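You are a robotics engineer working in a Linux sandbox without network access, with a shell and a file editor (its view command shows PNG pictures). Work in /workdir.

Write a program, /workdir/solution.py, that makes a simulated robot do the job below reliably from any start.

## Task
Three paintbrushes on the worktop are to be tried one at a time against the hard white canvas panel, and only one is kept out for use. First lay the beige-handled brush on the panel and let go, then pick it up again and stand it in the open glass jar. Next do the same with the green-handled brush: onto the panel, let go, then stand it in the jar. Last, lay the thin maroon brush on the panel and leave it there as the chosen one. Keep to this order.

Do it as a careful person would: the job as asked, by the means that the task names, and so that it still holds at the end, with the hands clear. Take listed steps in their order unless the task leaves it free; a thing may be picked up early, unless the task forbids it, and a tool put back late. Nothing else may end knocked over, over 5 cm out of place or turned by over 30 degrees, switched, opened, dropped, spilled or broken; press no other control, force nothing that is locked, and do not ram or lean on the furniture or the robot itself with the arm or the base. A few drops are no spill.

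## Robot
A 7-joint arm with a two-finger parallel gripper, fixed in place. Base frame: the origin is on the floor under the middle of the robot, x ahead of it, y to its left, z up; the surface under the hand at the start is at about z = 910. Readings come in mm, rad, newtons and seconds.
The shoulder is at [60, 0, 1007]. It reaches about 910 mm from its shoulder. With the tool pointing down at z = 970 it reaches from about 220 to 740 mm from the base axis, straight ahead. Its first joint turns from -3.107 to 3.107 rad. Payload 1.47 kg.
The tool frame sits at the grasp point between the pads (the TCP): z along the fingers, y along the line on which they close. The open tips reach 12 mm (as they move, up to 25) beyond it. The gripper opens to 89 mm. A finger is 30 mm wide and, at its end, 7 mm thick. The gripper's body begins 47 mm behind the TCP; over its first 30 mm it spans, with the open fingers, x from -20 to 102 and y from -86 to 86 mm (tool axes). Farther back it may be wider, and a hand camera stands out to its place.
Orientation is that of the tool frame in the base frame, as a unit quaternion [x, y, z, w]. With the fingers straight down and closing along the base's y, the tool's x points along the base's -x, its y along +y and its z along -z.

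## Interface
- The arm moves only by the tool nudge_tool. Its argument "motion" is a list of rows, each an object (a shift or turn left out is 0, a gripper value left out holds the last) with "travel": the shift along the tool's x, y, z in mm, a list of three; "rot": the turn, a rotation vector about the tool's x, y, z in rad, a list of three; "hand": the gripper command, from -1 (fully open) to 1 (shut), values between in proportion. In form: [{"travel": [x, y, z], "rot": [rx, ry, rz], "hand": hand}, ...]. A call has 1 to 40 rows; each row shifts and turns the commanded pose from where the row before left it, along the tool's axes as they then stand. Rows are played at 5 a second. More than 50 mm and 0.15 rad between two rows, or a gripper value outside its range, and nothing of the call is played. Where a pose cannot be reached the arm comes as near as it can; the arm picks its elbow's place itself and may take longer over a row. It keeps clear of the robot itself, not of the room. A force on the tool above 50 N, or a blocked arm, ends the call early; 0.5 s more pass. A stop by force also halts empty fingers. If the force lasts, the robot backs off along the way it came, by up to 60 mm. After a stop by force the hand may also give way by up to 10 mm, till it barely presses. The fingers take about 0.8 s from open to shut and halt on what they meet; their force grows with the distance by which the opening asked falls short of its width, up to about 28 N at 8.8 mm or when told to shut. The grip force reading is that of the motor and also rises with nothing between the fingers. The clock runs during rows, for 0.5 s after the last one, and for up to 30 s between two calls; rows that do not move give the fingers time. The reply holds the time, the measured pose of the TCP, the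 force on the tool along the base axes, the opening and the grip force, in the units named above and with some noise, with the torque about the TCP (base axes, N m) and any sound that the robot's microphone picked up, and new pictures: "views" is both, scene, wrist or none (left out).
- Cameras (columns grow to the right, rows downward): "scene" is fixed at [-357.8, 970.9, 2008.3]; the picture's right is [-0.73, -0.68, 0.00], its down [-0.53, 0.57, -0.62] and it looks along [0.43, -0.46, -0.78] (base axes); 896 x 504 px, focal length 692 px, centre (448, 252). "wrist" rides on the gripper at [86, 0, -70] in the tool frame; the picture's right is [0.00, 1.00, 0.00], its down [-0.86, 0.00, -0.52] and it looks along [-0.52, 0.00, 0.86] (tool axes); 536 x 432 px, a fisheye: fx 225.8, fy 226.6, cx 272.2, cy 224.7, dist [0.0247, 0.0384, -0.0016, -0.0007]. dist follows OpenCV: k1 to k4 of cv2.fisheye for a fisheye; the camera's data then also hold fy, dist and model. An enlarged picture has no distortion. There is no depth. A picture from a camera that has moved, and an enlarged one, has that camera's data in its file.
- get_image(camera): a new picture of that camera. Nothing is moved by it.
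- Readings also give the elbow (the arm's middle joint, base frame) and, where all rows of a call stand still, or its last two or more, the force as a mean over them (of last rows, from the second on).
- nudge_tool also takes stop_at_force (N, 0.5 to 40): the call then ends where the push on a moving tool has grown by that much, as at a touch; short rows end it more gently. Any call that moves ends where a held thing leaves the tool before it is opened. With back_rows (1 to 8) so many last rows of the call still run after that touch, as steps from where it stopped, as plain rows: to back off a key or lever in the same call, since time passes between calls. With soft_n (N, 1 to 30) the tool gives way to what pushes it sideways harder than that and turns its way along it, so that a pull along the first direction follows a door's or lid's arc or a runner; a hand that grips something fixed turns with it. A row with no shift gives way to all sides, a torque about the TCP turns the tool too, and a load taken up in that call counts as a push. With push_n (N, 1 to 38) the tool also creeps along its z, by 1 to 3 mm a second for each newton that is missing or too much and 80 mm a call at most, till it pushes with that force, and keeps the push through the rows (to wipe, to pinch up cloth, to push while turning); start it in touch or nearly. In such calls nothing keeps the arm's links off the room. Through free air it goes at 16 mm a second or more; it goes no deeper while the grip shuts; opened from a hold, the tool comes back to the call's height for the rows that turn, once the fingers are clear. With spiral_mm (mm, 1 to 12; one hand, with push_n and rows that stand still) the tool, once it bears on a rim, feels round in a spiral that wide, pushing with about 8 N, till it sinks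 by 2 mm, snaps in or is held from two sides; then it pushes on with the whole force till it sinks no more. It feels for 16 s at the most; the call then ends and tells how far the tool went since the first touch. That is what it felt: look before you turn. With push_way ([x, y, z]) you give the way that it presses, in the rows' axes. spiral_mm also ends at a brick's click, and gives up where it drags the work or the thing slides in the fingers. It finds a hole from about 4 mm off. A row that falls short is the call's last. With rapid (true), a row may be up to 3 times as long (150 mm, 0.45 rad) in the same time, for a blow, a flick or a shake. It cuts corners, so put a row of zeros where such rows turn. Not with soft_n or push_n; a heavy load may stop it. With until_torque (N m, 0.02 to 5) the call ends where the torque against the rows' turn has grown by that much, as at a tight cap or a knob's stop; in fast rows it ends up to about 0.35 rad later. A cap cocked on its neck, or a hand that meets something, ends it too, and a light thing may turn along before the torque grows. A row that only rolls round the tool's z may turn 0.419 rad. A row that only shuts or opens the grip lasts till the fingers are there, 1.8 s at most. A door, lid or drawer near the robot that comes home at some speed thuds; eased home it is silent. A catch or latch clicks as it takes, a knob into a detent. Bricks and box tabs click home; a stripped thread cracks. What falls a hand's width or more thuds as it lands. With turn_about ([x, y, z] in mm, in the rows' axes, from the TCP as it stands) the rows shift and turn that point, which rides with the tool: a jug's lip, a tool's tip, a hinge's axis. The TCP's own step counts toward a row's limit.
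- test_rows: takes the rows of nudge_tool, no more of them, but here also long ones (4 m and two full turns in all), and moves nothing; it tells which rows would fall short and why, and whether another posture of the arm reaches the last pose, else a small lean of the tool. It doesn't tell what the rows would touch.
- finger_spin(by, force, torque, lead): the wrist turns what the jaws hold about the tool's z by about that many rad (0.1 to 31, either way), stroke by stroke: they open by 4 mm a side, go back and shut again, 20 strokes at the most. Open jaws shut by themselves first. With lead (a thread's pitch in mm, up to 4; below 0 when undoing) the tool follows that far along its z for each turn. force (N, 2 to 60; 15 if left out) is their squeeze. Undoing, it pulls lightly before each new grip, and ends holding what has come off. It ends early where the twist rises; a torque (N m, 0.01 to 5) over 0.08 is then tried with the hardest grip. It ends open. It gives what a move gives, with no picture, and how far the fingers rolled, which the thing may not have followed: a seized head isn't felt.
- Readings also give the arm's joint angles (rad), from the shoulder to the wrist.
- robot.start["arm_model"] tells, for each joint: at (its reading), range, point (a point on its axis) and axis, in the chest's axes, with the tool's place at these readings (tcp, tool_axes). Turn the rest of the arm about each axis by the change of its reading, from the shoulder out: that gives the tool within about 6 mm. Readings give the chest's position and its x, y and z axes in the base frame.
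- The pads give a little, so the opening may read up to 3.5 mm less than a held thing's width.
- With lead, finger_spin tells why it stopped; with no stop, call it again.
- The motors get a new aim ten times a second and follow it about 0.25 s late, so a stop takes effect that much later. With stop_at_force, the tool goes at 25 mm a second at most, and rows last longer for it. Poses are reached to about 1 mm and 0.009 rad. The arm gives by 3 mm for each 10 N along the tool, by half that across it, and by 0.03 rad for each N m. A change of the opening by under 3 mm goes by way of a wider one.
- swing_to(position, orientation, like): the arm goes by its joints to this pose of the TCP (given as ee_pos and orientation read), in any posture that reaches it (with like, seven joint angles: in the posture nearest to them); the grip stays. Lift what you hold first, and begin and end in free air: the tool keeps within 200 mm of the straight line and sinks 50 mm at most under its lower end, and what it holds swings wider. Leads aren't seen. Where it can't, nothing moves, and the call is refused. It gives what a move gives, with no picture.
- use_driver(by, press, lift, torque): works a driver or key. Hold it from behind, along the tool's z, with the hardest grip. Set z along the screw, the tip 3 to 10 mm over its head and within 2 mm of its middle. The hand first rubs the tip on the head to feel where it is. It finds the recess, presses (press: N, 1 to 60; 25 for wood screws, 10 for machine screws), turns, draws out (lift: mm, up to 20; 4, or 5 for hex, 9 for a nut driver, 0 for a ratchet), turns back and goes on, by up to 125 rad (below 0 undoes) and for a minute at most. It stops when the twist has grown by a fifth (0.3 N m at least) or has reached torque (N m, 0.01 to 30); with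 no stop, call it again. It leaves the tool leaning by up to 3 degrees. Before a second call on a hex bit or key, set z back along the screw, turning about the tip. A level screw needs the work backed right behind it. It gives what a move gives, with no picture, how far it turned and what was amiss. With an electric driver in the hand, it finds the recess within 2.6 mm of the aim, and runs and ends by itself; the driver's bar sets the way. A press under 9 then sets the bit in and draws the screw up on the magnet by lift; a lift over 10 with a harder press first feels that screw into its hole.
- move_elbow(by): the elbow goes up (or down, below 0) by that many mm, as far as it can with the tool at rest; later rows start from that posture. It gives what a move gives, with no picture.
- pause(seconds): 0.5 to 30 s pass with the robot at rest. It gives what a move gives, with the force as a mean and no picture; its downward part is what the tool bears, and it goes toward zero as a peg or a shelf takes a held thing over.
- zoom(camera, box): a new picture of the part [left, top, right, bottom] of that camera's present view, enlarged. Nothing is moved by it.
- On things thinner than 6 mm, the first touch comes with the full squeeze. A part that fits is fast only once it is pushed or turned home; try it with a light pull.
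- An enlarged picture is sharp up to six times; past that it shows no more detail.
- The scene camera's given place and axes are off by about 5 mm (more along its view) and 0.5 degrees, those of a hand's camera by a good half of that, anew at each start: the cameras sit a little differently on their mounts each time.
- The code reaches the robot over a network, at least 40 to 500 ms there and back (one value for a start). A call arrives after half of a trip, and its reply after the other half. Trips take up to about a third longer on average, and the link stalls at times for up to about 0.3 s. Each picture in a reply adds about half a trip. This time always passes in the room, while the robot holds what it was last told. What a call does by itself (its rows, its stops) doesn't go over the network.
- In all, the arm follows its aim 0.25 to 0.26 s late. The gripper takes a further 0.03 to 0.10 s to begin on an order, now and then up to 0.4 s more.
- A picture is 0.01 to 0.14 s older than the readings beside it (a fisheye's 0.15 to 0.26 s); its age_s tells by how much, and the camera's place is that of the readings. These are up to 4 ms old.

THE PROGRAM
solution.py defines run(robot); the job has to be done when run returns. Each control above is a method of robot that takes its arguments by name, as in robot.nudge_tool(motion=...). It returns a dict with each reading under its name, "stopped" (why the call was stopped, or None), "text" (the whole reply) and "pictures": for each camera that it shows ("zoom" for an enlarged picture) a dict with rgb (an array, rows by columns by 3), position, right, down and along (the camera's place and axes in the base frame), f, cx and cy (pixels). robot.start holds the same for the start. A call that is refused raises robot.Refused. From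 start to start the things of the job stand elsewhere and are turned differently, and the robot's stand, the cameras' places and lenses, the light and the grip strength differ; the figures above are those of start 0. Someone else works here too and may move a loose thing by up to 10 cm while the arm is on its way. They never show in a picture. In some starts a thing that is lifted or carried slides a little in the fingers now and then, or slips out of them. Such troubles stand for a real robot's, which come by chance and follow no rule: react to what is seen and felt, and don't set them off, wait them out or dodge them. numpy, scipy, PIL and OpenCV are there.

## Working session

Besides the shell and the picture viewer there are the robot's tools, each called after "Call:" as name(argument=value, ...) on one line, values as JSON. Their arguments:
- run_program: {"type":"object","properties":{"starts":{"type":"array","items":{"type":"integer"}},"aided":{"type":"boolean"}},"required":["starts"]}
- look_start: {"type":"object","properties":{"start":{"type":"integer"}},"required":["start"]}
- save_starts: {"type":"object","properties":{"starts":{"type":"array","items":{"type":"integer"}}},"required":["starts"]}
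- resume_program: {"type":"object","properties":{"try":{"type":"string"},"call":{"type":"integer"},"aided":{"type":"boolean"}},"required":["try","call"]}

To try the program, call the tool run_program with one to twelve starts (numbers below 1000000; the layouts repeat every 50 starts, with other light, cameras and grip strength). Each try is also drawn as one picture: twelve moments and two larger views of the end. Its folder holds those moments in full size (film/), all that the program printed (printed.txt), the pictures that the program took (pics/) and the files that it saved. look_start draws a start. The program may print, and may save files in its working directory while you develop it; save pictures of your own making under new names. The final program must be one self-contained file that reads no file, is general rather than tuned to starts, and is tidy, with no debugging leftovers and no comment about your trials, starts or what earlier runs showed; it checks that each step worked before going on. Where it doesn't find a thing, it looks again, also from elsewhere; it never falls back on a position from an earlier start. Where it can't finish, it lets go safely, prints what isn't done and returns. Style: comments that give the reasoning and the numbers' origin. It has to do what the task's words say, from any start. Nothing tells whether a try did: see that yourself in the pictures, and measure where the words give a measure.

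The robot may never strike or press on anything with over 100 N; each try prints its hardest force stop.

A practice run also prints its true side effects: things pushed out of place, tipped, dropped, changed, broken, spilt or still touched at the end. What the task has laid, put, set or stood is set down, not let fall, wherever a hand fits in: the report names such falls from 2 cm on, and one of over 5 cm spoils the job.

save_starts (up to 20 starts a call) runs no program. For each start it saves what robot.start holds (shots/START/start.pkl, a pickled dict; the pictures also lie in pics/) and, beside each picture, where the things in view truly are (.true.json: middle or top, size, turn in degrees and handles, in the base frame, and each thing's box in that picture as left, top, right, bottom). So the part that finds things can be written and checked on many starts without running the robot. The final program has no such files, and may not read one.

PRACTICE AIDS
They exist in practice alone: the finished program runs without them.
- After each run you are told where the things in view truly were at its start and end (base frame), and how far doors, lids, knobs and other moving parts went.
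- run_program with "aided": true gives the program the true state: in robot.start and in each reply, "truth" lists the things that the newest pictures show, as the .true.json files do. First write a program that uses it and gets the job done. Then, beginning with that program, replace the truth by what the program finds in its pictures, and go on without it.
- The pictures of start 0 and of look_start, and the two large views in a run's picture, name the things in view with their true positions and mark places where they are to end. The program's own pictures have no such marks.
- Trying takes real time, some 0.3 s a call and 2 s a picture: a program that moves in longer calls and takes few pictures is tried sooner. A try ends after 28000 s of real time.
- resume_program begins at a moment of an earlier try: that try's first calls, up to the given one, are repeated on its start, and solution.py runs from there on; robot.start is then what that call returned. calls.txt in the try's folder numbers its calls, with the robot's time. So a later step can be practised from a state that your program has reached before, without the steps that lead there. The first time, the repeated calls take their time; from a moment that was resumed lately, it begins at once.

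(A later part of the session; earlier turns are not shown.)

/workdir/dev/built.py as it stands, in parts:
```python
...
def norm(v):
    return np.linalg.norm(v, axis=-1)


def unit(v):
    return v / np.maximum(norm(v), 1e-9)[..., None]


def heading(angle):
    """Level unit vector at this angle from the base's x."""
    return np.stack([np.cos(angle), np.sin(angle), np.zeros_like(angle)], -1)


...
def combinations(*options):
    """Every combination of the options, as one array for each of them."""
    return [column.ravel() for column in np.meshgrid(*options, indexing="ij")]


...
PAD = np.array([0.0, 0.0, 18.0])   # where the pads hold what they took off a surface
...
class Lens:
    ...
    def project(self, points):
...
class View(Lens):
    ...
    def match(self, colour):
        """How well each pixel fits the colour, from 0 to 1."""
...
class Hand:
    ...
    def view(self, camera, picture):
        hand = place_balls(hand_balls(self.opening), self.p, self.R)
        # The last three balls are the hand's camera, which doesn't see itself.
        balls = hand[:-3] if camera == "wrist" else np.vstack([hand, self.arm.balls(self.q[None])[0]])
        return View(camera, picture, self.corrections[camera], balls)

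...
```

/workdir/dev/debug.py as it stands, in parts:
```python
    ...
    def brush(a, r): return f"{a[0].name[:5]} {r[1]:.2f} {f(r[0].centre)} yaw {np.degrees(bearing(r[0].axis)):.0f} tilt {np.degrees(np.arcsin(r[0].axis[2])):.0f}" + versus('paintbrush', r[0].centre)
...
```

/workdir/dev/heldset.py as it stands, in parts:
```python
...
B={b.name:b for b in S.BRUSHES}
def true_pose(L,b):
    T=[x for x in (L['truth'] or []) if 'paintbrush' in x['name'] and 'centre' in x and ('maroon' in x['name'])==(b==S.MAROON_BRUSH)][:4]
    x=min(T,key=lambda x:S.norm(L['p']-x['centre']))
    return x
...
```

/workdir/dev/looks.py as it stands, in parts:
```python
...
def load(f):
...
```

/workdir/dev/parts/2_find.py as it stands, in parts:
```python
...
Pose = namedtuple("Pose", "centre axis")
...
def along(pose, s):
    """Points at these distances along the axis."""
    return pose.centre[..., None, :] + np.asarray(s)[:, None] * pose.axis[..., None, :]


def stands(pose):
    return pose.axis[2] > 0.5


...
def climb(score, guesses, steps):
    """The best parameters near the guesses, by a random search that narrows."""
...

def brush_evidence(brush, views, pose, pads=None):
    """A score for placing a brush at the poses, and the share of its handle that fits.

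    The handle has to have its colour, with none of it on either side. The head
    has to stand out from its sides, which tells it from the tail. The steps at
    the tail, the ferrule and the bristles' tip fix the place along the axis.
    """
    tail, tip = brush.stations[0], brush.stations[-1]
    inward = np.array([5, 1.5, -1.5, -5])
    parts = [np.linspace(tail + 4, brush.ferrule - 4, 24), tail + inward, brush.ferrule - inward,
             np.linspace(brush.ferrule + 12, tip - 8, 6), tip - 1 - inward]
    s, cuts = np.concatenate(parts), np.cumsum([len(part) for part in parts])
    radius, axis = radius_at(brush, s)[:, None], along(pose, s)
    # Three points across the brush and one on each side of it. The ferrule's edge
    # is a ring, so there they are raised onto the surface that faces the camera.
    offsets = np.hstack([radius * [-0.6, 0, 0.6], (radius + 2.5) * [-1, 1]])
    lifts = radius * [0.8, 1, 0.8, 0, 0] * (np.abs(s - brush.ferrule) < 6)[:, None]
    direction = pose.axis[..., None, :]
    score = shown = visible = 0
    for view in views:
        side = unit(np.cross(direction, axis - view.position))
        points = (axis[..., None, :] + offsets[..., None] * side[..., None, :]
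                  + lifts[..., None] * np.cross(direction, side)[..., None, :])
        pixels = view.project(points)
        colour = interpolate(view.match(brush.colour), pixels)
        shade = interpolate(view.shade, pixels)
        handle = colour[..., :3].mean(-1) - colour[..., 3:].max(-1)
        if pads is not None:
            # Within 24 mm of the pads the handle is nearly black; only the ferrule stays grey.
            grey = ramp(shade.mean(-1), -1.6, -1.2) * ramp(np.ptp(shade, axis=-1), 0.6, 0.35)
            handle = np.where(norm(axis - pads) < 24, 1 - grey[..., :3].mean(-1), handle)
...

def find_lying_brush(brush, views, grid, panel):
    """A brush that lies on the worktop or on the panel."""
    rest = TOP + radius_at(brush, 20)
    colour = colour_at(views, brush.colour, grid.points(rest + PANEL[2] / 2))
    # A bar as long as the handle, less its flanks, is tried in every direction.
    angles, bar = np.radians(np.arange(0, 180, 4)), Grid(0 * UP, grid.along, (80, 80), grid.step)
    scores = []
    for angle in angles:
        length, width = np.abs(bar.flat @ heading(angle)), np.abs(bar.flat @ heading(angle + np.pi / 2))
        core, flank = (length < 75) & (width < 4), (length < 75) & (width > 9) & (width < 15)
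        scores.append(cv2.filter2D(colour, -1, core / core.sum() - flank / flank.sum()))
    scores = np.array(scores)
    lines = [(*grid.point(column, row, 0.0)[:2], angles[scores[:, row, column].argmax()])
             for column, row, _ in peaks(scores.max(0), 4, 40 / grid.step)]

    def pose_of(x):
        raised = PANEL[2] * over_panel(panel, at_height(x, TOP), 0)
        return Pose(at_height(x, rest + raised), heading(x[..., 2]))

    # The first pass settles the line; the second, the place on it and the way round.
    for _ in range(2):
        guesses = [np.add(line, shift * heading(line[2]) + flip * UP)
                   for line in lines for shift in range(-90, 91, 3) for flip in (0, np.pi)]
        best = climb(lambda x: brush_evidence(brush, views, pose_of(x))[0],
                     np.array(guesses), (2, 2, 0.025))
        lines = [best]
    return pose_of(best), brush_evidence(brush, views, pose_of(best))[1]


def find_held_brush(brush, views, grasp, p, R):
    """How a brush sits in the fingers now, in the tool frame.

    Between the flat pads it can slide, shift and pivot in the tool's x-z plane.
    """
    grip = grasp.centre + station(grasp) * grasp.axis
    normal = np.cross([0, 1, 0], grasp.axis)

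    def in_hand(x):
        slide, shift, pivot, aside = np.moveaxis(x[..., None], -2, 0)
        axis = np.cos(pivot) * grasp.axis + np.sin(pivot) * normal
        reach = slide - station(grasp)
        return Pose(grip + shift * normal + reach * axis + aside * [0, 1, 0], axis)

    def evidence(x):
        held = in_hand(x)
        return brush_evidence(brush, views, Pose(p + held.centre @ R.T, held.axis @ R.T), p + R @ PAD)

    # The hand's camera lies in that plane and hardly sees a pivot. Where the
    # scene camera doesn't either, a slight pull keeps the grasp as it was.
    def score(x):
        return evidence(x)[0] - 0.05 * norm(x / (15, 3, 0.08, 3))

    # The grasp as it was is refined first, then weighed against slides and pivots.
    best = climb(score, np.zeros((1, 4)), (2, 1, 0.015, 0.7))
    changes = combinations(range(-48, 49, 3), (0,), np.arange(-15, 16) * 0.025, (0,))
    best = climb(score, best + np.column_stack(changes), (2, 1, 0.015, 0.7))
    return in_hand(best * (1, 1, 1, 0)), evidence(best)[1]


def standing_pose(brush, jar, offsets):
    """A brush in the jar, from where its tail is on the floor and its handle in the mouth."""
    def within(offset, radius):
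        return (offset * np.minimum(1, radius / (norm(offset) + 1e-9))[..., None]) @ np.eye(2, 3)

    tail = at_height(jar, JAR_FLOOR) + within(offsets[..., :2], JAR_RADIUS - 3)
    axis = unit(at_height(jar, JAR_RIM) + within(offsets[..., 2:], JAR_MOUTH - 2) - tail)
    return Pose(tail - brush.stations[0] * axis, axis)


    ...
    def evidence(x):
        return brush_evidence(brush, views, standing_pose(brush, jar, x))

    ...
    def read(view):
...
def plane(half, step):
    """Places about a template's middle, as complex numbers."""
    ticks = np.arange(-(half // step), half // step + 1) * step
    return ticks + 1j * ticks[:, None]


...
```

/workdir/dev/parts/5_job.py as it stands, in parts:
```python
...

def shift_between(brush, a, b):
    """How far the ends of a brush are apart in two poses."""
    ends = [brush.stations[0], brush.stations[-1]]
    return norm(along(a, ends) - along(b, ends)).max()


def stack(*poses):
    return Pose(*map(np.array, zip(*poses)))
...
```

```bash
cd /workdir/runs && cut -c1-190 011_start10/log.txt | sed -n '/TRY_ON_PANEL maroon/,$p' | grep -v "standing_brush\|  swing \[... ... 119" | head -90
```

```text
 320.4 TRY_ON_PANEL maroon brush
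 321.9   nudge [78.3 593.2 1103.4] F [-1.3 0.3 -0.5] open 31.5 0.1 
 325.3   swing [229 540 1230] [1.2 0.3 0.4 1.0 -0.6 1.7 -1.5]  
 327.4   swing [488 547 1026] [0.9 0.6 0.0 1.1 -0.1 1.2 -1.4]  
 328.5   look31
 328.5   lying_brush maroo 0.77 [443 601 914] yaw 133 tilt 0 err [-0 -1 0] yaw 133 tilt 1
 332.4   look32
 332.4   lying_brush maroo 0.69 [444 602 914] yaw 133 tilt 0 err [1 0 0] yaw 133 tilt 1
 340.4   nudge [490.0 549.1 936.7] F [-0.8 -1.3 -0.6] open 31.5 0.4 stopped in row 12: TOUCH
 344.4   nudge [490.2 549.3 939.8] F [0.1 -0.4 3.3] open 0.1 22.0 
 345.4 PRINT Setback: the fingers didn't close on the maroon brush
 346.6   nudge [489.8 548.9 937.1] F [-0.1 -0.2 -0.2] open 32.0 0.0 
 350.2 TAKE_STOCK
 355.4   nudge [192.4 497.6 1195.0] F [0.4 -0.4 0.1] open 88.9 0.1 
 370.7   look33
 370.7   panel 0.32 [341 424 914] yaw 72 err [3 -3 2] yaw -108 tilt 0
 370.7   jar 0.30 [150 579 910]
 370.7   lying_brush beige 0.04 [543 128 917] yaw 140 tilt 0 err [86 -486 3] yaw 129 tilt 136
 370.7   lying_brush green 0.20 [293 490 921] yaw -26 tilt 0 err [121 -97 -102] yaw 24 tilt 85
 370.7   lying_brush maroo 0.85 [458 613 914] yaw 128 tilt 0 err [1 -1 0] yaw 129 tilt 136
 370.7 TRY_ON_PANEL maroon brush
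 403.1   nudge [613.6 104.4 1194.5] F [0.7 0.6 0.2] open 31.9 0.0 
 408.0   swing [512 275 1330] [0.5 -0.0 0.1 1.2 0.1 1.4 -0.7] dq 0.20 
 409.4   swing [472 425 1273] [1.0 0.2 -0.2 1.0 0.1 1.5 -1.0]  
 411.4   swing [498 555 1026] [1.1 0.7 -0.3 0.9 0.1 1.3 -1.4] dq 0.05 
 412.5   look34
 412.5   lying_brush maroo 0.82 [457 614 914] yaw 129 tilt 0 err [-0 -0 0] yaw 129 tilt 136
 416.5   look35
 416.5   lying_brush maroo 0.70 [457 614 914] yaw -50 tilt 0 err [-0 -0 0] yaw 129 tilt 136
 419.9 PRINT Setback: no free way for the arm
 422.5 TAKE_STOCK
 427.5   nudge [192.1 498.0 1195.2] F [0.6 0.9 0.2] open 88.7 0.0 
 442.6   look36
 442.6   panel 0.33 [341 424 914] yaw 72 err [3 -3 2] yaw -108 tilt 0
 442.6   jar 0.31 [150 579 910]
 442.6   lying_brush beige 0.04 [543 128 917] yaw 140 tilt 0 err [86 -486 3] yaw 129 tilt 136
 442.6   lying_brush green 0.17 [289 493 921] yaw -24 tilt 0 err [117 -94 -102] yaw 24 tilt 85
 442.6   lying_brush maroo 0.86 [457 613 914] yaw 129 tilt 0 err [0 -1 0] yaw 129 tilt 136
 442.6 TRY_ON_PANEL maroon brush
 474.9   nudge [613.6 104.6 1195.0] F [-0.5 0.3 0.2] open 31.8 0.1 
 479.4   swing [505 298 1209] [0.9 0.0 -0.3 1.4 -0.0 1.4 -0.8] dq 0.14 
 481.0   swing [497 556 1025] [0.7 0.7 0.4 0.9 -0.3 1.3 -1.2]  
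 482.0   look37
 482.0   lying_brush maroo 0.81 [457 614 914] yaw 129 tilt 0 err [-0 -0 0] yaw 129 tilt 136
 485.4   look38
 485.4   lying_brush maroo 0.68 [456 616 914] yaw -53 tilt 0 err [-1 2 0] yaw 129 tilt 136
 489.4 PRINT Setback: no free way for the arm
 491.9 TAKE_STOCK
 493.6   swing [389 518 1161] [0.7 0.2 0.4 1.3 -0.2 1.2 -0.5]  
 497.7   nudge [192.0 498.2 1195.6] F [0.3 0.2 -0.2] open 88.6 0.1 
 510.4   look39
 510.4   panel 0.32 [341 424 914] yaw 72 err [3 -3 2] yaw -108 tilt 0
 510.4   jar 0.31 [150 579 910]
 510.4   lying_brush beige 0.04 [543 128 917] yaw 141 tilt 0 err [86 -486 3] yaw 129 tilt 136
 510.4   lying_brush green 0.18 [289 493 921] yaw -24 tilt 0 err [117 -94 -102] yaw 24 tilt 85
 510.4   lying_brush maroo 0.84 [458 614 914] yaw 128 tilt 0 err [1 -0 0] yaw 129 tilt 136
 510.4 TRY_ON_PANEL maroon brush
 542.0   nudge [613.5 104.5 1195.4] F [0.9 0.4 0.3] open 32.1 0.1 
 545.6   swing [523 392 1348] [0.9 0.1 -0.1 1.1 -0.2 1.2 -0.7]  
 547.8   swing [498 555 1025] [0.9 0.7 0.0 0.9 -0.1 1.3 -1.3]  
 548.8   look40
 548.8   lying_brush maroo 0.83 [456 614 914] yaw 129 tilt 0 err [-1 0 0] yaw 129 tilt 136
 552.8   look41
 552.8   lying_brush maroo 0.75 [457 615 914] yaw 128 tilt 0 err [-0 1 0] yaw 129 tilt 136
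 560.6   nudge [498.8 558.2 936.5] F [-0.8 -0.2 1.5] open 32.1 0.4 stopped in row 12: TOUCH
 564.6   nudge [498.2 559.0 936.8] F [-0.5 -0.3 -1.0] open 5.5 27.6 
 566.7   nudge [498.3 558.0 961.4] F [0.3 0.3 1.0] open 0.0 21.8 stopped in row 3: the held thing left the tool; the commanded pose is now the measured one
 567.8 PRINT Setback: the maroon brush has slipped out of the fingers
 569.0   nudge [498.6 557.9 959.6] F [0.4 0.6 0.4] open 32.1 0.1 
 572.4 TAKE_STOCK
 577.5   nudge [192.5 497.9 1194.7] F [0.2 -0.2 0.3] open 88.8 0.0 
 592.2   look42
 592.2   panel 0.32 [341 424 914] yaw 72 err [3 -3 2] yaw -108 tilt 0
 592.2   jar 0.30 [150 579 910]
 592.2   lying_brush beige 0.04 [543 128 917] yaw 141 tilt 0 err [86 -485 3] yaw 129 tilt 153
 592.2   lying_brush green 0.20 [293 490 921] yaw -26 tilt 0 err [121 -97 -102] yaw 24 tilt 85
 592.2   lying_brush maroo 0.84 [458 613 914] yaw 128 tilt 0 err [1 0 0] yaw 129 tilt 153
 592.2 TRY_ON_PANEL maroon brush
 624.6   nudge [614.2 104.5 1195.4] F [-0.1 -0.8 0.0] open 32.1 0.0 
 628.9   swing [481 341 1215] [0.7 0.1 0.1 1.3 -0.2 1.5 -0.7] dq 0.07 
 631.1   swing [499 555 1026] [0.7 0.7 0.4 0.9 -0.3 1.3 -1.2]  
 632.2   look43
 632.2   lying_brush maroo 0.83 [456 614 914] yaw 129 tilt 0 err [-1 1 0] yaw 129 tilt 153
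 635.6   look44
 635.6   lying_brush maroo 0.70 [457 614 914] yaw -51 tilt 0 err [0 1 0] yaw 129 tilt 153
 639.7 PRINT Setback: no free way for the arm
 642.4 TAKE_STOCK
 644.0   swing [355 526 1187] [0.6 0.2 0.5 1.3 -0.1 1.3 -0.6]  
 648.1   nudge [192.4 498.2 1195.2] F [0.0 0.7 -0.6] open 88.5 0.1 
 663.0   look45
```

```bash
cd /workdir/runs && python - <<'E'
import glob,re,numpy as np
for f in sorted(glob.glob('0[01][189]*/log.txt')):
    out='';last=None
    for l in open(f):
        if 'nudge' in l and 'TOUCH' not in l: last=None
        m=re.search(r'held_brush (\w).*TRUE-in-hand \[(.*)\]',l)
        if m:
            v=np.array(m.group(2).split(),float)
            if last is None: out+=' |'+m.group(1)
            else: out+=' %.1f'%np.linalg.norm((v-last)[[0,2]])
            last=v
    print(f[:11],out)
E
```

```text
008_start1/ 
008_start10 
008_start2/ 
008_start4/ 
008_start6/ 
008_start7/ 
009_start1/  |b 0.7 1.0 |b 0.2 0.6 0.4 |g 0.2 1.1 |g 0.4 0.4 0.9 0.9 |m 0.6 0.7
009_start10  |b 0.6 0.6 |b 0.4 0.8 0.4
009_start2/  |b 4.7 0.4 |b 0.8 0.9 0.8 |g 1.1 0.2 |g 0.5 0.1 0.5 |m 0.1 0.4
009_start4/  |b 0.3 0.3 |b 0.0 0.1 0.1 |g 0.4 0.2 |g 0.5 0.5 0.3 |m 0.5 0.4
009_start6/  |b 0.3 0.4 |b 0.1 0.7 0.5 |g 0.6 0.7 |g 0.4 0.9 0.6 |m 0.9 1.0
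009_start7/  |b 0.9 0.6 |b 0.4 0.1 0.8 |g 0.2 0.1
011_start10  |b 0.6 0.6 |b 0.1 0.7 0.9 |g 0.6 0.1 0.2 0.9 0.5 0.9 |g 0.3 0.2 0.5
011_start3/  |b 0.1 0.8 |b 0.9 0.9 0.1 |g 0.6 0.3 |g 0.7 0.7 0.9 |m 0.4 0.8
011_start5/  |b 0.7 0.9 |b 3.5 0.4 0.3 21.8 |b 0.7 |b 2.0 0.7 1.1 2.3 0.8 18.3 11.3
011_start7/  |b 0.5 0.8 |b 0.1 1.0 0.7 |g 0.3 0.5 |g 0.6 0.6 0.4 |m 0.7 0.8
011_start8/  |b 0.3 0.3 |b 0.9 0.4 0.4 |g 0.2 0.8 |g 0.2 0.8 0.2 |m 0.7 0.9
011_start9/  |b 0.2 0.4 |b 0.8 0.4 0.7 |g 0.6 0.7 |g 0.1 0.7 1.3 |m 1.0 1.1
```

```bash
cd /workdir/dev && export OMP_NUM_THREADS=1 && python - <<'E'
def rep(a,b):
    global s
    assert s.count(a)==1,(s.count(a),a)
    s=s.replace(a,b)
p='parts/2_find.py';s=open(p).read()
rep('def brush_evidence(brush, views, pose, pads=None):','def brush_evidence(brush, views, pose, pads=None, drift=0.0):')
rep('''    the tail, the ferrule and the bristles' tip fix the place along the axis.
''','''    the tail, the ferrule and the bristles' tip fix the place along the axis.
    The scene camera is taken to show it `drift` mm to one side.
''')
rep('''        points = (axis[..., None, :] + offsets[..., None] * side[..., None, :]
''','''        aside = offsets + np.asarray(drift)[..., None, None] * (view.camera == "scene")
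        points = (axis[..., None, :] + aside[..., None] * side[..., None, :]
''')
rep('''        slide, shift, pivot, aside = np.moveaxis(x[..., None], -2, 0)''','''        slide, shift, pivot, aside, _ = np.moveaxis(x[..., None], -2, 0)''')
a=s.index('    def evidence(x):\n        held = in_hand');b=s.index('def standing_pose')
s=s[:a]+'''    def evidence(x):
        held = in_hand(x)
        pose = Pose(p + held.centre @ R.T, held.axis @ R.T)
        return brush_evidence(brush, views, pose, p + R @ PAD, x[..., 4])

    # The hand's camera lies in that plane and hardly sees a pivot, and the scene
    # camera is up to 3 mm off this far above the worktop. So where the pictures
    # leave it open, a pull keeps the grasp as it was.
    def score(x):
        return evidence(x)[0] - 0.05 * norm(x / (6, 2, 0.04, 3, 3))

    # The grasp as it was is refined first, then weighed against slides and pivots.
    steps = 2, 1, 0.015, 0.7, 1.5
    near = climb(score, np.column_stack(combinations((-6, -3, 0, 3, 6), 0, 0, 0, (-3, 0, 3))), steps)
    changes = combinations(range(-48, 49, 3), 0, np.arange(-36, 37) * 0.025, 0, 0)
    best = climb(score, near + np.column_stack(changes), steps)
    return in_hand(best * (1, 1, 1, 0, 0)), evidence(best)[1]


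'''+s[b:]
rep('def find_lying_brush(brush, views, grid, panel):','def find_lying_brush(brush, views, grid, panel, last=None):')
rep('''    # The first pass settles the line;''','''    # With its ends hidden, a handle fits either way round; it is mostly as it was.
    def score(x):
        pose = pose_of(x)
        moved = 0 if last is None else np.minimum(shift_between(brush, last, pose) / 30, 1)
        return brush_evidence(brush, views, pose)[0] - 0.3 * moved

    # The first pass settles the line;''')
rep('''        best = climb(lambda x: brush_evidence(brush, views, pose_of(x))[0],
                     np.array(guesses), (2, 2, 0.025))''','''        best = climb(score, np.array(guesses), (2, 2, 0.025))''')
rep('''def stands(pose):''','''def shift_between(brush, a, b):
    """How far the ends of a brush are apart in two poses."""
    ends = [brush.stations[0], brush.stations[-1]]
    return norm(along(a, ends) - along(b, ends)).max(-1)


def stands(pose):''')
open(p,'w').write(s)
p='parts/5_job.py';s=open(p).read()
rep('''def shift_between(brush, a, b):
    """How far the ends of a brush are apart in two poses."""
    ends = [brush.stations[0], brush.stations[-1]]
    return norm(along(a, ends) - along(b, ends)).max()


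''','')
open(p,'w').write(s)
E
cat > t33.py <<'E'
# held fits over saved runs, chained as in the program
from heldset import *
for d in sorted(glob.glob(sys.argv[1])):
    out='';grasp=None
    for f in sorted(glob.glob(d+'/look*.pkl')):
        L=pickle.load(open(f,'rb'))
        if not L['held']: grasp=None
        if not L['held'] or L['kind']!='look': continue
        L=load(f);b=B[L['held']];x=true_pose(L,b)
        if grasp is None: grasp=S.Pose(L['grasp'][0]*[1,0,1],S.unit(L['grasp'][1]*[1,0,1]));out+='| '+b.name[0]
        g,q=S.find_held_brush(b,L['V'],grasp,L['p'],L['R'])
        e=(L['p']+L['R']@g.centre-x['centre'])@L['R'];a=L['R']@g.axis
        y,t=np.radians([x['yaw'],x['tilt']]);ang=''
        if t>0.5:
            at=(np.cos(t)*S.heading(y)+np.sin(t)*S.UP)@L['R'];ang=',a%.0f'%np.degrees(np.cross(at,g.axis)[1])
        out+='%.2f(%.0f,%.0f,p%.0f%s) '%(q,e@g.axis,e@np.cross([0,1,0],g.axis),np.degrees(np.cross(grasp.axis,g.axis)[1]),ang);grasp=g
    print(d[-11:],out,flush=True)
E
time (python t33.py '/workdir/runs/011*' > a.txt & python t33.py '/workdir/runs/009*' > b.txt; wait); cat a.txt b.txt
```

```text
011_start10 | b0.57(1,-0,p-0) 0.61(1,-0,p-0) 0.80(3,-0,p1) | b0.70(2,-2,p2) 0.83(-1,-2,p-1,a3) 0.86(-2,-1,p-0,a3) 0.67(-1,-2,p-2,a1) | g0.81(1,-0,p1) 0.80(5,-7,p-3) 0.76(2,-3,p3) 0.71(-1,0,p1) 0.83(1,-2,p-1) 0.85(1,-2,p-0) 0.84(0,-1,p0) | g0.86(-0,1,p1) 0.80(-1,1,p-1,a2) 0.76(-2,2,p0,a3) 0.49(-2,3,p-1,a2) 
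/011_start3 | b0.78(-1,-1,p-0) 0.77(1,3,p-0) 0.76(0,1,p0) | b0.75(-7,3,p-1) 0.76(-6,1,p1,a1) 0.76(-7,1,p-1,a0) 0.63(-2,-0,p1,a0) | g0.83(-4,2,p-0) 0.83(-2,3,p-1) 0.84(-2,1,p1) | g0.78(-3,3,p1) 0.82(-2,3,p1,a-14) 0.83(-1,2,p0,a-16) 0.47(-3,1,p-0,a-16) | m0.85(-1,1,p-1) 0.84(-2,1,p0) 0.84(-2,2,p-1) 
/011_start5 | b0.85(2,2,p2) 0.83(2,3,p1) 0.85(3,3,p0) | b0.88(-5,3,p-1) 0.91(1,1,p3,a4) 0.90(-1,-0,p-1,a-8) 0.90(-1,-1,p-0,a-20) 0.24(-20,-26,p19,a-39) | b0.80(-6,-3,p5) 0.84(-0,0,p-4,a2) | b0.88(-7,2,p-2) 0.91(-0,3,p5,a6) 0.90(2,4,p1,a-42) 0.92(2,3,p-0,a8) 0.91(2,3,p-0,a-5) 0.91(1,4,p-0,a1) 0.30(-8,-12,p-2,a-39) 0.82(11,-1,p-30,a-54) 
/011_start7 | b0.81(-1,1,p-0) 0.78(-2,1,p0) 0.75(-1,2,p0) | b0.84(-0,1,p-0) 0.86(-1,-1,p1,a-26) 0.85(0,-1,p-0,a-25) 0.83(-2,-1,p0,a4) | g0.89(-2,0,p0) 0.90(-0,1,p0) 0.90(1,2,p-0) | g0.87(-0,-0,p0) 0.89(-0,-1,p1,a-24) 0.89(0,-1,p-0,a-26) 0.50(1,-0,p-0,a-27) | m0.87(-1,1,p-1) 0.89(0,4,p2) 0.86(-0,4,p-0) 
/011_start8 | b0.82(1,0,p-0) 0.75(1,-1,p-0) 0.78(0,-1,p1) | b0.78(-4,4,p0) 0.87(-2,1,p0,a0) 0.88(-2,1,p0,a1) 0.70(-0,4,p-1,a-1) | g0.87(-0,1,p1) 0.88(-1,0,p1) 0.88(-1,-1,p1) | g0.78(4,-1,p1) 0.69(-3,1,p-2,a-1) 0.66(-3,2,p2,a0) 0.50(-1,4,p-1,a-1) | m0.84(0,-1,p1) 0.85(-1,-3,p-1) 0.89(-1,-2,p0) 
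/011_start9 | b0.76(1,0,p1) 0.79(1,-0,p0) 0.78(2,-1,p-0) | b0.79(-2,0,p1) 0.89(-2,1,p-0,a1) 0.90(-1,1,p-0,a0) 0.88(-16,2,p-6,a-4) | g0.88(-6,-3,p2) 0.87(-0,-1,p-2) 0.89(1,1,p-1) | g0.85(0,-0,p0) 0.90(-1,0,p-0,a1) 0.90(-1,0,p0,a1) 0.76(0,5,p-4,a-3) | m0.88(1,1,p-1) 0.85(2,0,p-0) 0.90(3,4,p-1) 
/009_start1 | b0.51(1,-1,p0) 0.67(-0,1,p-1) 0.72(1,1,p1) | b0.77(-5,-0,p-2) 0.81(-1,0,p2,a2) 0.78(-1,1,p0,a1) 0.80(-2,0,p0,a2) | g0.83(-1,4,p-2) 0.84(-1,4,p0) 0.83(-2,3,p0) | g0.75(-1,0,p-1) 0.79(-3,-1,p1,a-18) 0.80(-3,0,p0,a-32) 0.80(-1,-0,p-0,a-33) 0.51(-2,1,p-1,a-34) | m0.86(-1,-1,p1) 0.86(0,-1,p-0) 0.84(-1,-1,p0) 
009_start10 | b0.61(1,0,p-0) 0.53(1,2,p-2) 0.73(2,0,p1) | b0.68(-16,1,p-1) 0.81(-2,0,p2,a3) 0.85(-2,-1,p-0,a2) 0.58(-3,-4,p1,a4) 
/009_start2 | b0.68(-2,-3,p3) 0.87(-1,-2,p-0) 0.88(1,-0,p0) | b0.89(-0,-0,p-1) 0.77(-4,1,p0,a-1) 0.79(-4,1,p0,a-1) 0.57(-8,6,p2,a1) | g0.54(-1,1,p0) 0.56(-2,2,p-1) 0.56(-2,3,p-2) | g0.74(-2,-0,p-2) 0.60(-11,0,p-3,a-21) 0.61(-10,-0,p1,a-21) 0.38(-0,2,p4,a-18) | m0.87(1,0,p-2) 0.87(-0,2,p-1) 0.87(1,2,p0) 
/009_start4 | b0.79(1,2,p-1) 0.81(0,3,p1) 0.84(0,3,p0) | b0.78(-0,-0,p1) 0.84(-1,-1,p-0,a1) 0.87(-2,-2,p-1,a0) 0.60(-2,-1,p-0,a0) | g0.81(-1,5,p-1) 0.83(-2,3,p-0) 0.83(-2,1,p1) | g0.83(-2,2,p1) 0.87(-1,0,p0,a-19) 0.86(-1,-0,p-0,a-21) 0.43(-1,-2,p0,a-21) | m0.78(-1,1,p1) 0.83(1,0,p-0) 0.82(1,0,p0) 
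/009_start6 | b0.82(-1,2,p-0) 0.85(-0,0,p-0) 0.85(0,-0,p-0) | b0.81(2,1,p0) 0.91(-0,0,p-0,a-0) 0.91(-1,1,p0,a1) 0.60(-3,-2,p2,a2) | g0.74(-2,-1,p-1) 0.67(-2,-1,p-1) 0.69(-2,-0,p0) | g0.85(1,3,p1) 0.88(-2,-0,p-1,a-22) 0.88(-1,1,p0,a-20) 0.44(-2,1,p0,a-17) | m0.90(-2,-0,p-0) 0.88(-1,-1,p-0) 0.89(-1,-0,p-0) 
/009_start7 | b0.80(-0,0,p-0) 0.77(-1,1,p-0) 0.76(-1,0,p0) | b0.87(-1,1,p1) 0.90(-2,1,p1,a-33) 0.90(-2,0,p0,a-34) 0.85(-1,0,p-1,a-35) | g0.90(-2,0,p-0) 0.90(-1,1,p-0) 0.90(-0,2,p-0) 
real	1m2.009s
user	1m49.901s
sys	0m2.490s
```

```bash
cd /workdir/dev && export OMP_NUM_THREADS=1 && grep -B1 held_brush ../runs/009_start10/log.txt | grep look | tr '\n' ' '; grep -B1 "held_brush green" ../runs/009_start2/log.txt | grep look | tr '\n' ' '; cat > t32.py <<'E'
from heldset import *
ims=[]
for name in sys.argv[1:]:
  L=load(f'/workdir/runs/{name}.pkl');b=[x for x in S.BRUSHES if x.name==L['held']][0]
  g=S.Pose(L['grasp'][0]*[1,0,1],S.unit(L['grasp'][1]*[1,0,1]));p,R=L['p'],L['R']
  new,q=S.find_held_brush(b,L['V'],g,p,R)
  print(g,new,q,(true_pose(L,b)['centre']-p)@R)
  for v in L['V']:
    im=v.data['rgb'][...,::-1].copy();k=3;im=cv2.resize(im,None,fx=k,fy=k,interpolation=cv2.INTER_CUBIC)
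    im=np.uint8(255*(im/255.)**0.7)
    m=cv2.resize(np.uint8(v.match(b.colour)*200+55*v.free),None,fx=k,fy=k)
    allpx=[]
    for G,c in((g,(0,255,0)),(new,(0,0,255))):
        P=S.Pose(p+R@G.centre,R@G.axis)
        print(v.camera,v.fisheye,[round(float(x),2) for x in S.brush_evidence(b,[v],P,p+R@S.PAD)])
        px=v.project(S.along(P,[b.stations[0],-50,0,53,b.stations[-1]]))
        for u in px: cv2.circle(im,tuple(np.int32((u+.5)*k)),4,c,1)
        allpx+=[u for u in px if u[0]>-1e3]
    a=np.array(allpx)*k;lo=np.maximum(a.min(0)-60,0).astype(int);hi=(a.max(0)+60).astype(int)
    ims+=[im[lo[1]:hi[1],lo[0]:hi[0]]]
    if v.fisheye: ims+=[cv2.cvtColor(m,cv2.COLOR_GRAY2BGR)[lo[1]:hi[1],lo[0]:hi[0]]]
H=900
cv2.imwrite('m.png',np.hstack([cv2.resize(i,None,fx=min(H/i.shape[0],400/i.shape[1]),fy=min(H/i.shape[0],400/i.shape[1]))[:H] if 0 else cv2.copyMakeBorder(j:=cv2.resize(i,None,fx=(f:=min((H-1)/i.shape[0],400/i.shape[1])),fy=f),0,H-j.shape[0],0,2,0) for i in ims if i.size]))
E
python t32.py 009_start10/look09 009_start2/look23
```

```text
  76.7   look03   81.9   look04   86.6   look05  129.6   look09  134.0   look10  137.0   look11  228.1   look16  233.5   look17  239.8   look18  293.2   look22  301.1   look23  305.9   look24 Pose(centre=array([ 3.55189755, -0.        , 34.8117102 ]), axis=array([-0.70695759, -0.        , -0.70725594])) Pose(centre=array([ 6.07864733,  0.        , 33.57317718]), axis=array([-0.74535717,  0.        , -0.66666535])) 0.6130853380475726 [ 3.77504801  0.60229871 35.32147008]
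wrist True [0.39, 0.45]
wrist True [0.76, 0.51]
scene False [0.14, 0.0]
scene False [0.24, 0.0]
Pose(centre=array([16.02065017, -0.        , 39.77320709]), axis=array([-0.81087555,  0.        , -0.58521863])) Pose(centre=array([23.79277351,  0.        , 47.26646517]), axis=array([-0.77868632,  0.        , -0.62741343])) 0.6094989776611328 [16.36093751 -0.30595523 38.80059426]
wrist True [0.75, 0.56]
wrist True [0.71, 0.52]
scene False [0.15, 0.07]
scene False [0.06, -0.0]
wrist False [0.29, 0.38]
wrist False [0.17, 0.32]
```

View /workdir/dev/m.png

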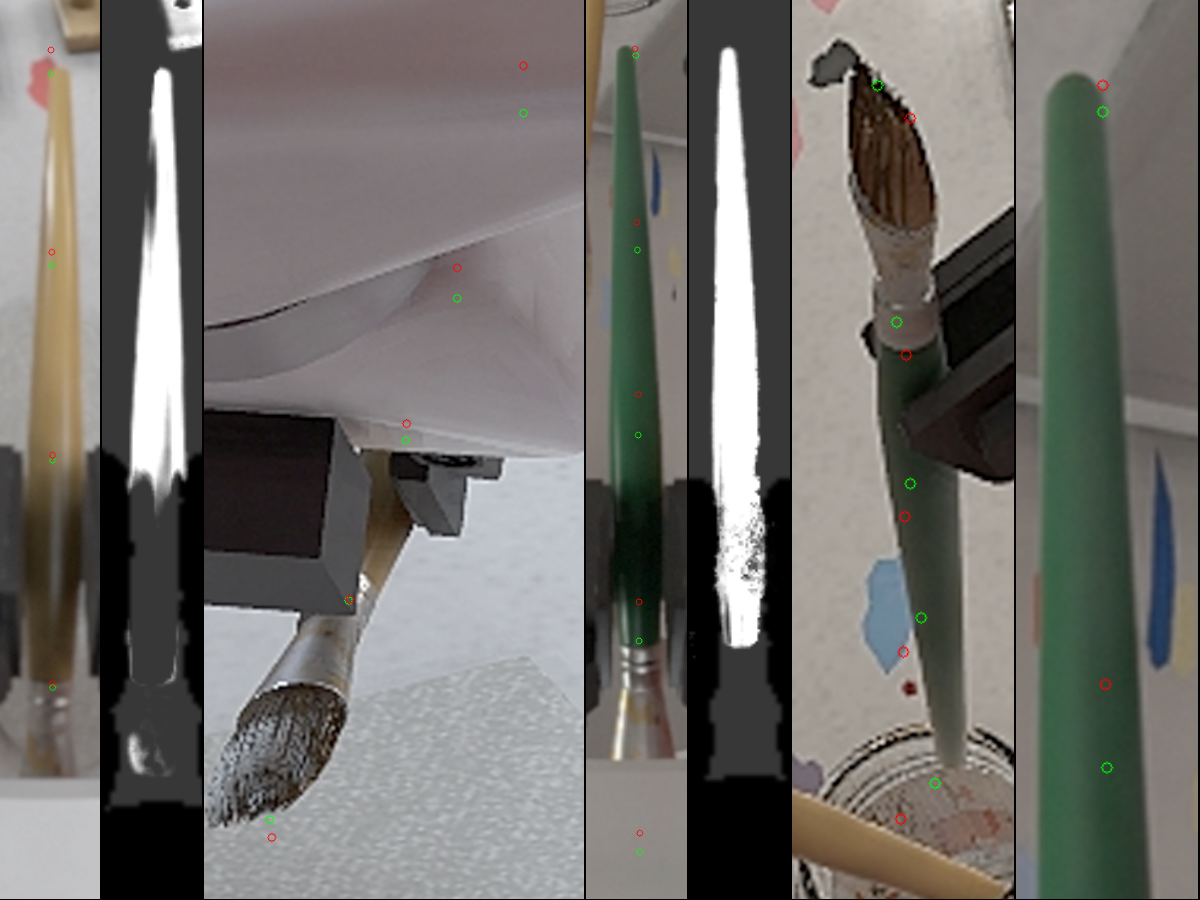

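```bash
cd /workdir/dev && export OMP_NUM_THREADS=1 && python - <<'E'
def rep(a,b):
    global s
    assert s.count(a)==1,(s.count(a),a)
    s=s.replace(a,b)
p='parts/2_find.py';s=open(p).read()
rep('''    Between the flat pads it can slide, shift and pivot in the tool's x-z plane.
''','''    Between the flat pads it can slide, shift and pivot in the tool's x-z plane,
    and its round belly lets it skew a little out of that plane.
''')
rep('''        slide, shift, pivot, aside, _ = np.moveaxis(x[..., None], -2, 0)
        axis = np.cos(pivot) * grasp.axis + np.sin(pivot) * normal
''','''        slide, shift, pivot, skew, aside, _ = np.moveaxis(x[..., None], -2, 0)
        axis = unit(np.cos(pivot) * grasp.axis + np.sin(pivot) * normal + skew * [0, 1, 0])
''')
rep('x[..., 4])','x[..., 5])')
rep('norm(x / (6, 2, 0.04, 3, 3))','norm(x / (6, 2, 0.04, 0.04, 3, 3))')
rep('''    steps = 2, 1, 0.015, 0.7, 1.5
    near = climb(score, np.column_stack(combinations((-6, -3, 0, 3, 6), 0, 0, 0, (-3, 0, 3))), steps)
    changes = combinations(range(-48, 49, 3), 0, np.arange(-36, 37) * 0.025, 0, 0)
    best = climb(score, near + np.column_stack(changes), steps)
    return in_hand(best * (1, 1, 1, 0, 0)), evidence(best)[1]''','''    best, three = np.zeros(6), np.array([-1, 0, 1])
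    for changes in (combinations(4 * three, 0, 0, 0.015 * three, 1.2 * three, 3 * three),
                    combinations(range(-48, 49, 3), 0, np.arange(-36, 37) * 0.025, 0, 0, 0)):
        best = climb(score, best + np.column_stack(changes), (2, 1, 0.015, 0.006, 0.5, 1.5))
    return in_hand(best * (1, 1, 1, 1, 0, 0)), evidence(best)[1]''')
open(p,'w').write(s)
E
sed -i "s/out+='%.2f(%.0f,%.0f,p%.0f%s) '%(q,e@g.axis,e@np.cross(\[0,1,0\],g.axis),np.degrees(np.cross(grasp.axis,g.axis)\[1\]),ang)/out+='%.2f(%.0f,%.0f,p%.0f,k%.1f) '%(q,e@g.axis,e@np.cross([0,1,0],g.axis),np.degrees(np.cross(grasp.axis,g.axis)[1]),np.degrees(g.axis[1]))/" t33.py
time (python t33.py '/workdir/runs/011*' > a.txt & python t33.py '/workdir/runs/009*' > b.txt; wait); cat a.txt b.txt
```

```text
011_start10 | b0.59(1,-0,p-0,k-0.4) 0.60(-1,2,p-2,k0.7) 0.79(3,-0,p3,k0.1) | b0.74(-2,0,p1,k0.6) 0.83(-3,0,p0,k0.2) 0.85(-1,1,p0,k0.2) 0.66(-2,2,p0,k0.1) | g0.76(0,-1,p1,k0.3) 0.80(1,-1,p-2,k1.1) 0.76(1,-1,p2,k0.4) 0.71(-1,-0,p0,k0.1) 0.82(2,-2,p-1,k0.5) 0.84(1,-3,p0,k0.3) 0.85(1,-1,p0,k0.0) | g0.88(-0,2,p1,k0.5) 0.82(-1,3,p0,k0.5) 0.80(-2,3,p0,k0.5) 0.49(-2,3,p-1,k0.1) 
/011_start3 | b0.78(-1,-0,p-0,k-0.4) 0.76(0,1,p-0,k0.5) 0.76(-1,0,p1,k-0.1) | b0.84(-5,0,p-1,k1.9) 0.86(-1,-0,p2,k1.9) 0.83(-2,1,p0,k1.7) 0.71(-2,0,p1,k1.3) | g0.83(-3,2,p-0,k0.0) 0.84(-2,3,p-1,k0.7) 0.84(-3,2,p-0,k0.7) | g0.79(-3,1,p-0,k-0.6) 0.83(-3,3,p2,k-0.6) 0.85(-1,3,p-0,k-0.6) 0.47(-2,3,p0,k-0.2) | m0.85(-2,-2,p3,k0.2) 0.85(-5,1,p-5,k0.5) 0.85(-2,2,p1,k0.4) 
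/011_start5 | b0.85(1,0,p2,k0.3) 0.83(-0,0,p0,k0.1) 0.85(1,1,p0,k0.0) | b0.88(-6,4,p-1,k0.0) 0.91(0,1,p2,k0.3) 0.90(-1,-0,p-1,k0.1) 0.91(-1,-0,p-0,k0.2) 0.26(-19,-26,p19,k-1.1) | b0.87(-6,3,p-2,k1.2) 0.89(-1,1,p3,k1.7) | b0.88(-7,2,p-2,k-0.2) 0.92(-1,0,p3,k-0.2) 0.91(-1,-0,p-0,k0.1) 0.92(1,1,p1,k-0.5) 0.91(0,3,p1,k0.3) 0.91(0,3,p-0,k0.3) 0.29(-7,-15,p0,k-1.5) 0.81(13,-3,p-32,k0.6) 
/011_start7 | b0.80(-0,2,p0,k-0.3) 0.78(-1,1,p-0,k0.2) 0.73(-1,2,p0,k0.5) | b0.85(-0,1,p-0,k0.3) 0.86(-1,-1,p1,k0.3) 0.85(-0,-0,p0,k0.4) 0.83(-1,-1,p-0,k0.1) | g0.90(-2,-0,p0,k0.2) 0.91(-1,0,p-0,k-0.4) 0.91(0,1,p0,k-0.5) | g0.87(-1,-0,p-0,k-0.3) 0.89(0,-1,p1,k-0.4) 0.89(1,-2,p0,k-0.2) 0.51(1,-0,p1,k-0.2) | m0.86(-1,1,p-2,k0.1) 0.89(-1,3,p2,k-0.6) 0.89(-0,3,p0,k-0.7) 
/011_start8 | b0.82(1,0,p-0,k-0.1) 0.72(0,-1,p-0,k0.9) 0.76(0,-1,p0,k0.5) | b0.81(-8,6,p-1,k0.9) 0.88(-2,1,p1,k0.1) 0.89(-2,1,p1,k0.6) 0.68(-0,3,p-0,k-0.2) | g0.87(-0,1,p1,k0.4) 0.87(-1,1,p0,k0.6) 0.88(-1,-1,p1,k0.0) | g0.78(4,-0,p1,k-0.0) 0.69(-2,1,p-2,k-1.1) 0.70(-2,1,p1,k-0.5) 0.50(-1,4,p-1,k-0.3) | m0.83(-0,-2,p1,k-0.4) 0.84(-3,-3,p-1,k-0.2) 0.90(-1,-2,p1,k-0.1) 
/011_start9 | b0.76(1,0,p1,k0.1) 0.78(2,1,p0,k0.5) 0.78(2,-0,p-0,k0.5) | b0.80(-1,0,p1,k-0.3) 0.89(-2,0,p-1,k0.4) 0.89(-3,0,p-1,k-0.4) 0.83(-1,-1,p0,k-0.4) | g0.90(-6,-3,p3,k0.5) 0.88(-1,-1,p-2,k1.1) 0.89(-1,-1,p-1,k1.0) | g0.84(0,-0,p0,k0.2) 0.91(-1,1,p-0,k-0.3) 0.90(-1,-0,p-0,k-0.3) 0.76(0,5,p-4,k-0.1) | m0.88(1,0,p-1,k-0.5) 0.87(2,-0,p-1,k-0.3) 0.89(3,4,p-1,k0.1) 
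/009_start1 | b0.50(1,-1,p0,k0.5) 0.66(-0,1,p-1,k-0.1) 0.72(0,0,p1,k-0.5) | b0.79(-4,0,p-2,k0.3) 0.82(-2,0,p2,k-0.3) 0.78(-1,1,p1,k-0.0) 0.81(-2,1,p0,k-0.0) | g0.84(-0,4,p-2,k0.5) 0.85(-1,4,p0,k-0.3) 0.84(-2,3,p0,k-0.2) | g0.77(-2,0,p-2,k-0.6) 0.79(-3,-2,p1,k-0.1) 0.79(-3,-1,p-0,k-0.4) 0.80(-2,-0,p1,k-0.3) 0.51(-3,0,p-2,k-0.3) | m0.86(-0,-1,p1,k-0.1) 0.87(0,-2,p-0,k-0.1) 0.84(-1,-1,p0,k-0.2) 
009_start10 | b0.64(1,0,p-0,k-0.3) 0.54(1,0,p-0,k-0.2) 0.77(2,0,p-0,k-0.3) | b0.68(2,-1,p1,k-0.9) 0.83(-1,-0,p-1,k-0.8) 0.87(-2,-1,p0,k-0.6) 0.60(-3,-4,p1,k-0.6) 
/009_start2 | b0.69(-1,-2,p3,k0.2) 0.87(-1,-2,p-0,k-0.1) 0.89(1,-0,p1,k-0.7) | b0.90(0,-1,p-1,k-0.2) 0.77(-5,1,p-0,k0.1) 0.79(-4,1,p0,k0.1) 0.61(-10,6,p1,k0.5) | g0.58(-1,-0,p0,k1.1) 0.55(-2,0,p-1,k0.5) 0.57(-2,3,p-1,k0.0) | g0.72(-1,1,p-1,k1.3) 0.64(0,-0,p1,k0.9) 0.65(0,-0,p0,k0.7) 0.40(-0,3,p-2,k0.8) | m0.87(1,-0,p-1,k0.1) 0.87(2,-1,p0,k0.2) 0.86(1,-0,p0,k-0.4) 
/009_start4 | b0.79(1,1,p-1,k0.1) 0.80(-1,2,p0,k0.4) 0.84(1,3,p0,k0.4) | b0.81(0,0,p2,k-1.1) 0.83(-1,-0,p-0,k-0.4) 0.87(-2,-2,p-1,k-0.3) 0.61(-1,1,p-0,k-0.1) | g0.82(-1,1,p2,k0.2) 0.83(-3,1,p-2,k-0.2) 0.83(-2,0,p0,k-0.1) | g0.83(-2,1,p-0,k-0.2) 0.87(-2,0,p1,k-0.1) 0.87(-1,-0,p-0,k-0.2) 0.43(-1,-1,p0,k-0.5) | m0.79(-0,1,p1,k0.1) 0.83(0,0,p-0,k-0.3) 0.82(1,-1,p0,k-0.1) 
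/009_start6 | b0.82(-1,1,p-1,k-0.6) 0.86(0,1,p0,k-0.5) 0.85(1,1,p-0,k0.2) | b0.79(3,1,p1,k-0.8) 0.90(-0,1,p-0,k-0.4) 0.90(-1,1,p-0,k-0.4) 0.64(-3,1,p1,k-0.1) | g0.74(-3,-0,p-1,k0.0) 0.68(-2,-1,p-1,k-0.7) 0.69(-2,1,p1,k-0.3) | g0.86(1,3,p1,k-0.1) 0.89(-1,-0,p-1,k-0.4) 0.88(-1,0,p0,k-0.1) 0.44(-2,0,p0,k-0.0) | m0.90(-1,0,p-0,k-0.0) 0.88(-0,-1,p-1,k0.1) 0.89(-1,-1,p1,k0.0) 
/009_start7 | b0.81(-0,0,p0,k-0.1) 0.78(-1,1,p-0,k0.3) 0.77(-1,-0,p-0,k0.1) | b0.88(-1,1,p0,k-0.7) 0.90(-2,-0,p1,k-0.4) 0.90(-2,-0,p-0,k-0.3) 0.86(-0,-0,p-0,k-0.6) | g0.90(-3,-0,p-0,k0.1) 0.90(-2,0,p-0,k-0.2) 0.90(-2,1,p0,k-0.8) 
real	1m8.611s
user	2m2.027s
sys	0m2.642s
```

```bash
cd /workdir/dev && export OMP_NUM_THREADS=1 && python t32.py 011_start5/look09 011_start8/look09 011_start3/look09
```

```text
Pose(centre=array([14.98432629, -0.        , 38.81365432]), axis=array([-0.81593651,  0.        , -0.57814152])) Pose(centre=array([18.97892475, -0.13757362, 45.15424707]), axis=array([-0.80126093,  0.00441017, -0.59829882])) 0.8796175443209134 [16.0033595   0.50404853 38.88956698]
wrist True [-0.03, 0.18]
wrist True [0.67, 0.35]
scene False [1.21, 0.84]
scene False [0.81, 0.8]
Pose(centre=array([16.10257437,  0.        , 38.55364787]), axis=array([-0.82166333, -0.        , -0.56997313])) Pose(centre=array([18.82789083, -0.48386618, 48.26276701]), axis=array([-0.81042434,  0.0147841 , -0.58565674])) 0.81378173828125 [15.3957541   0.2694831  38.28717977]
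wrist True [0.89, 0.63]
wrist True [1.59, 0.81]
scene False [0.23, 0.0]
scene False [0.42, 0.09]
Pose(centre=array([16.5374761 ,  0.        , 38.83157342]), axis=array([-0.81876291,  0.        , -0.57413177])) Pose(centre=array([20.29396096, -0.9910678 , 41.41416907]), axis=array([-0.79689696,  0.03293131, -0.60321702])) 0.8517268111066121 [15.19214465 -1.50828262 37.53217053]
wrist True [-0.03, 0.14]
wrist True [1.46, 0.79]
scene False [0.13, -0.04]
scene False [0.92, 0.52]
```

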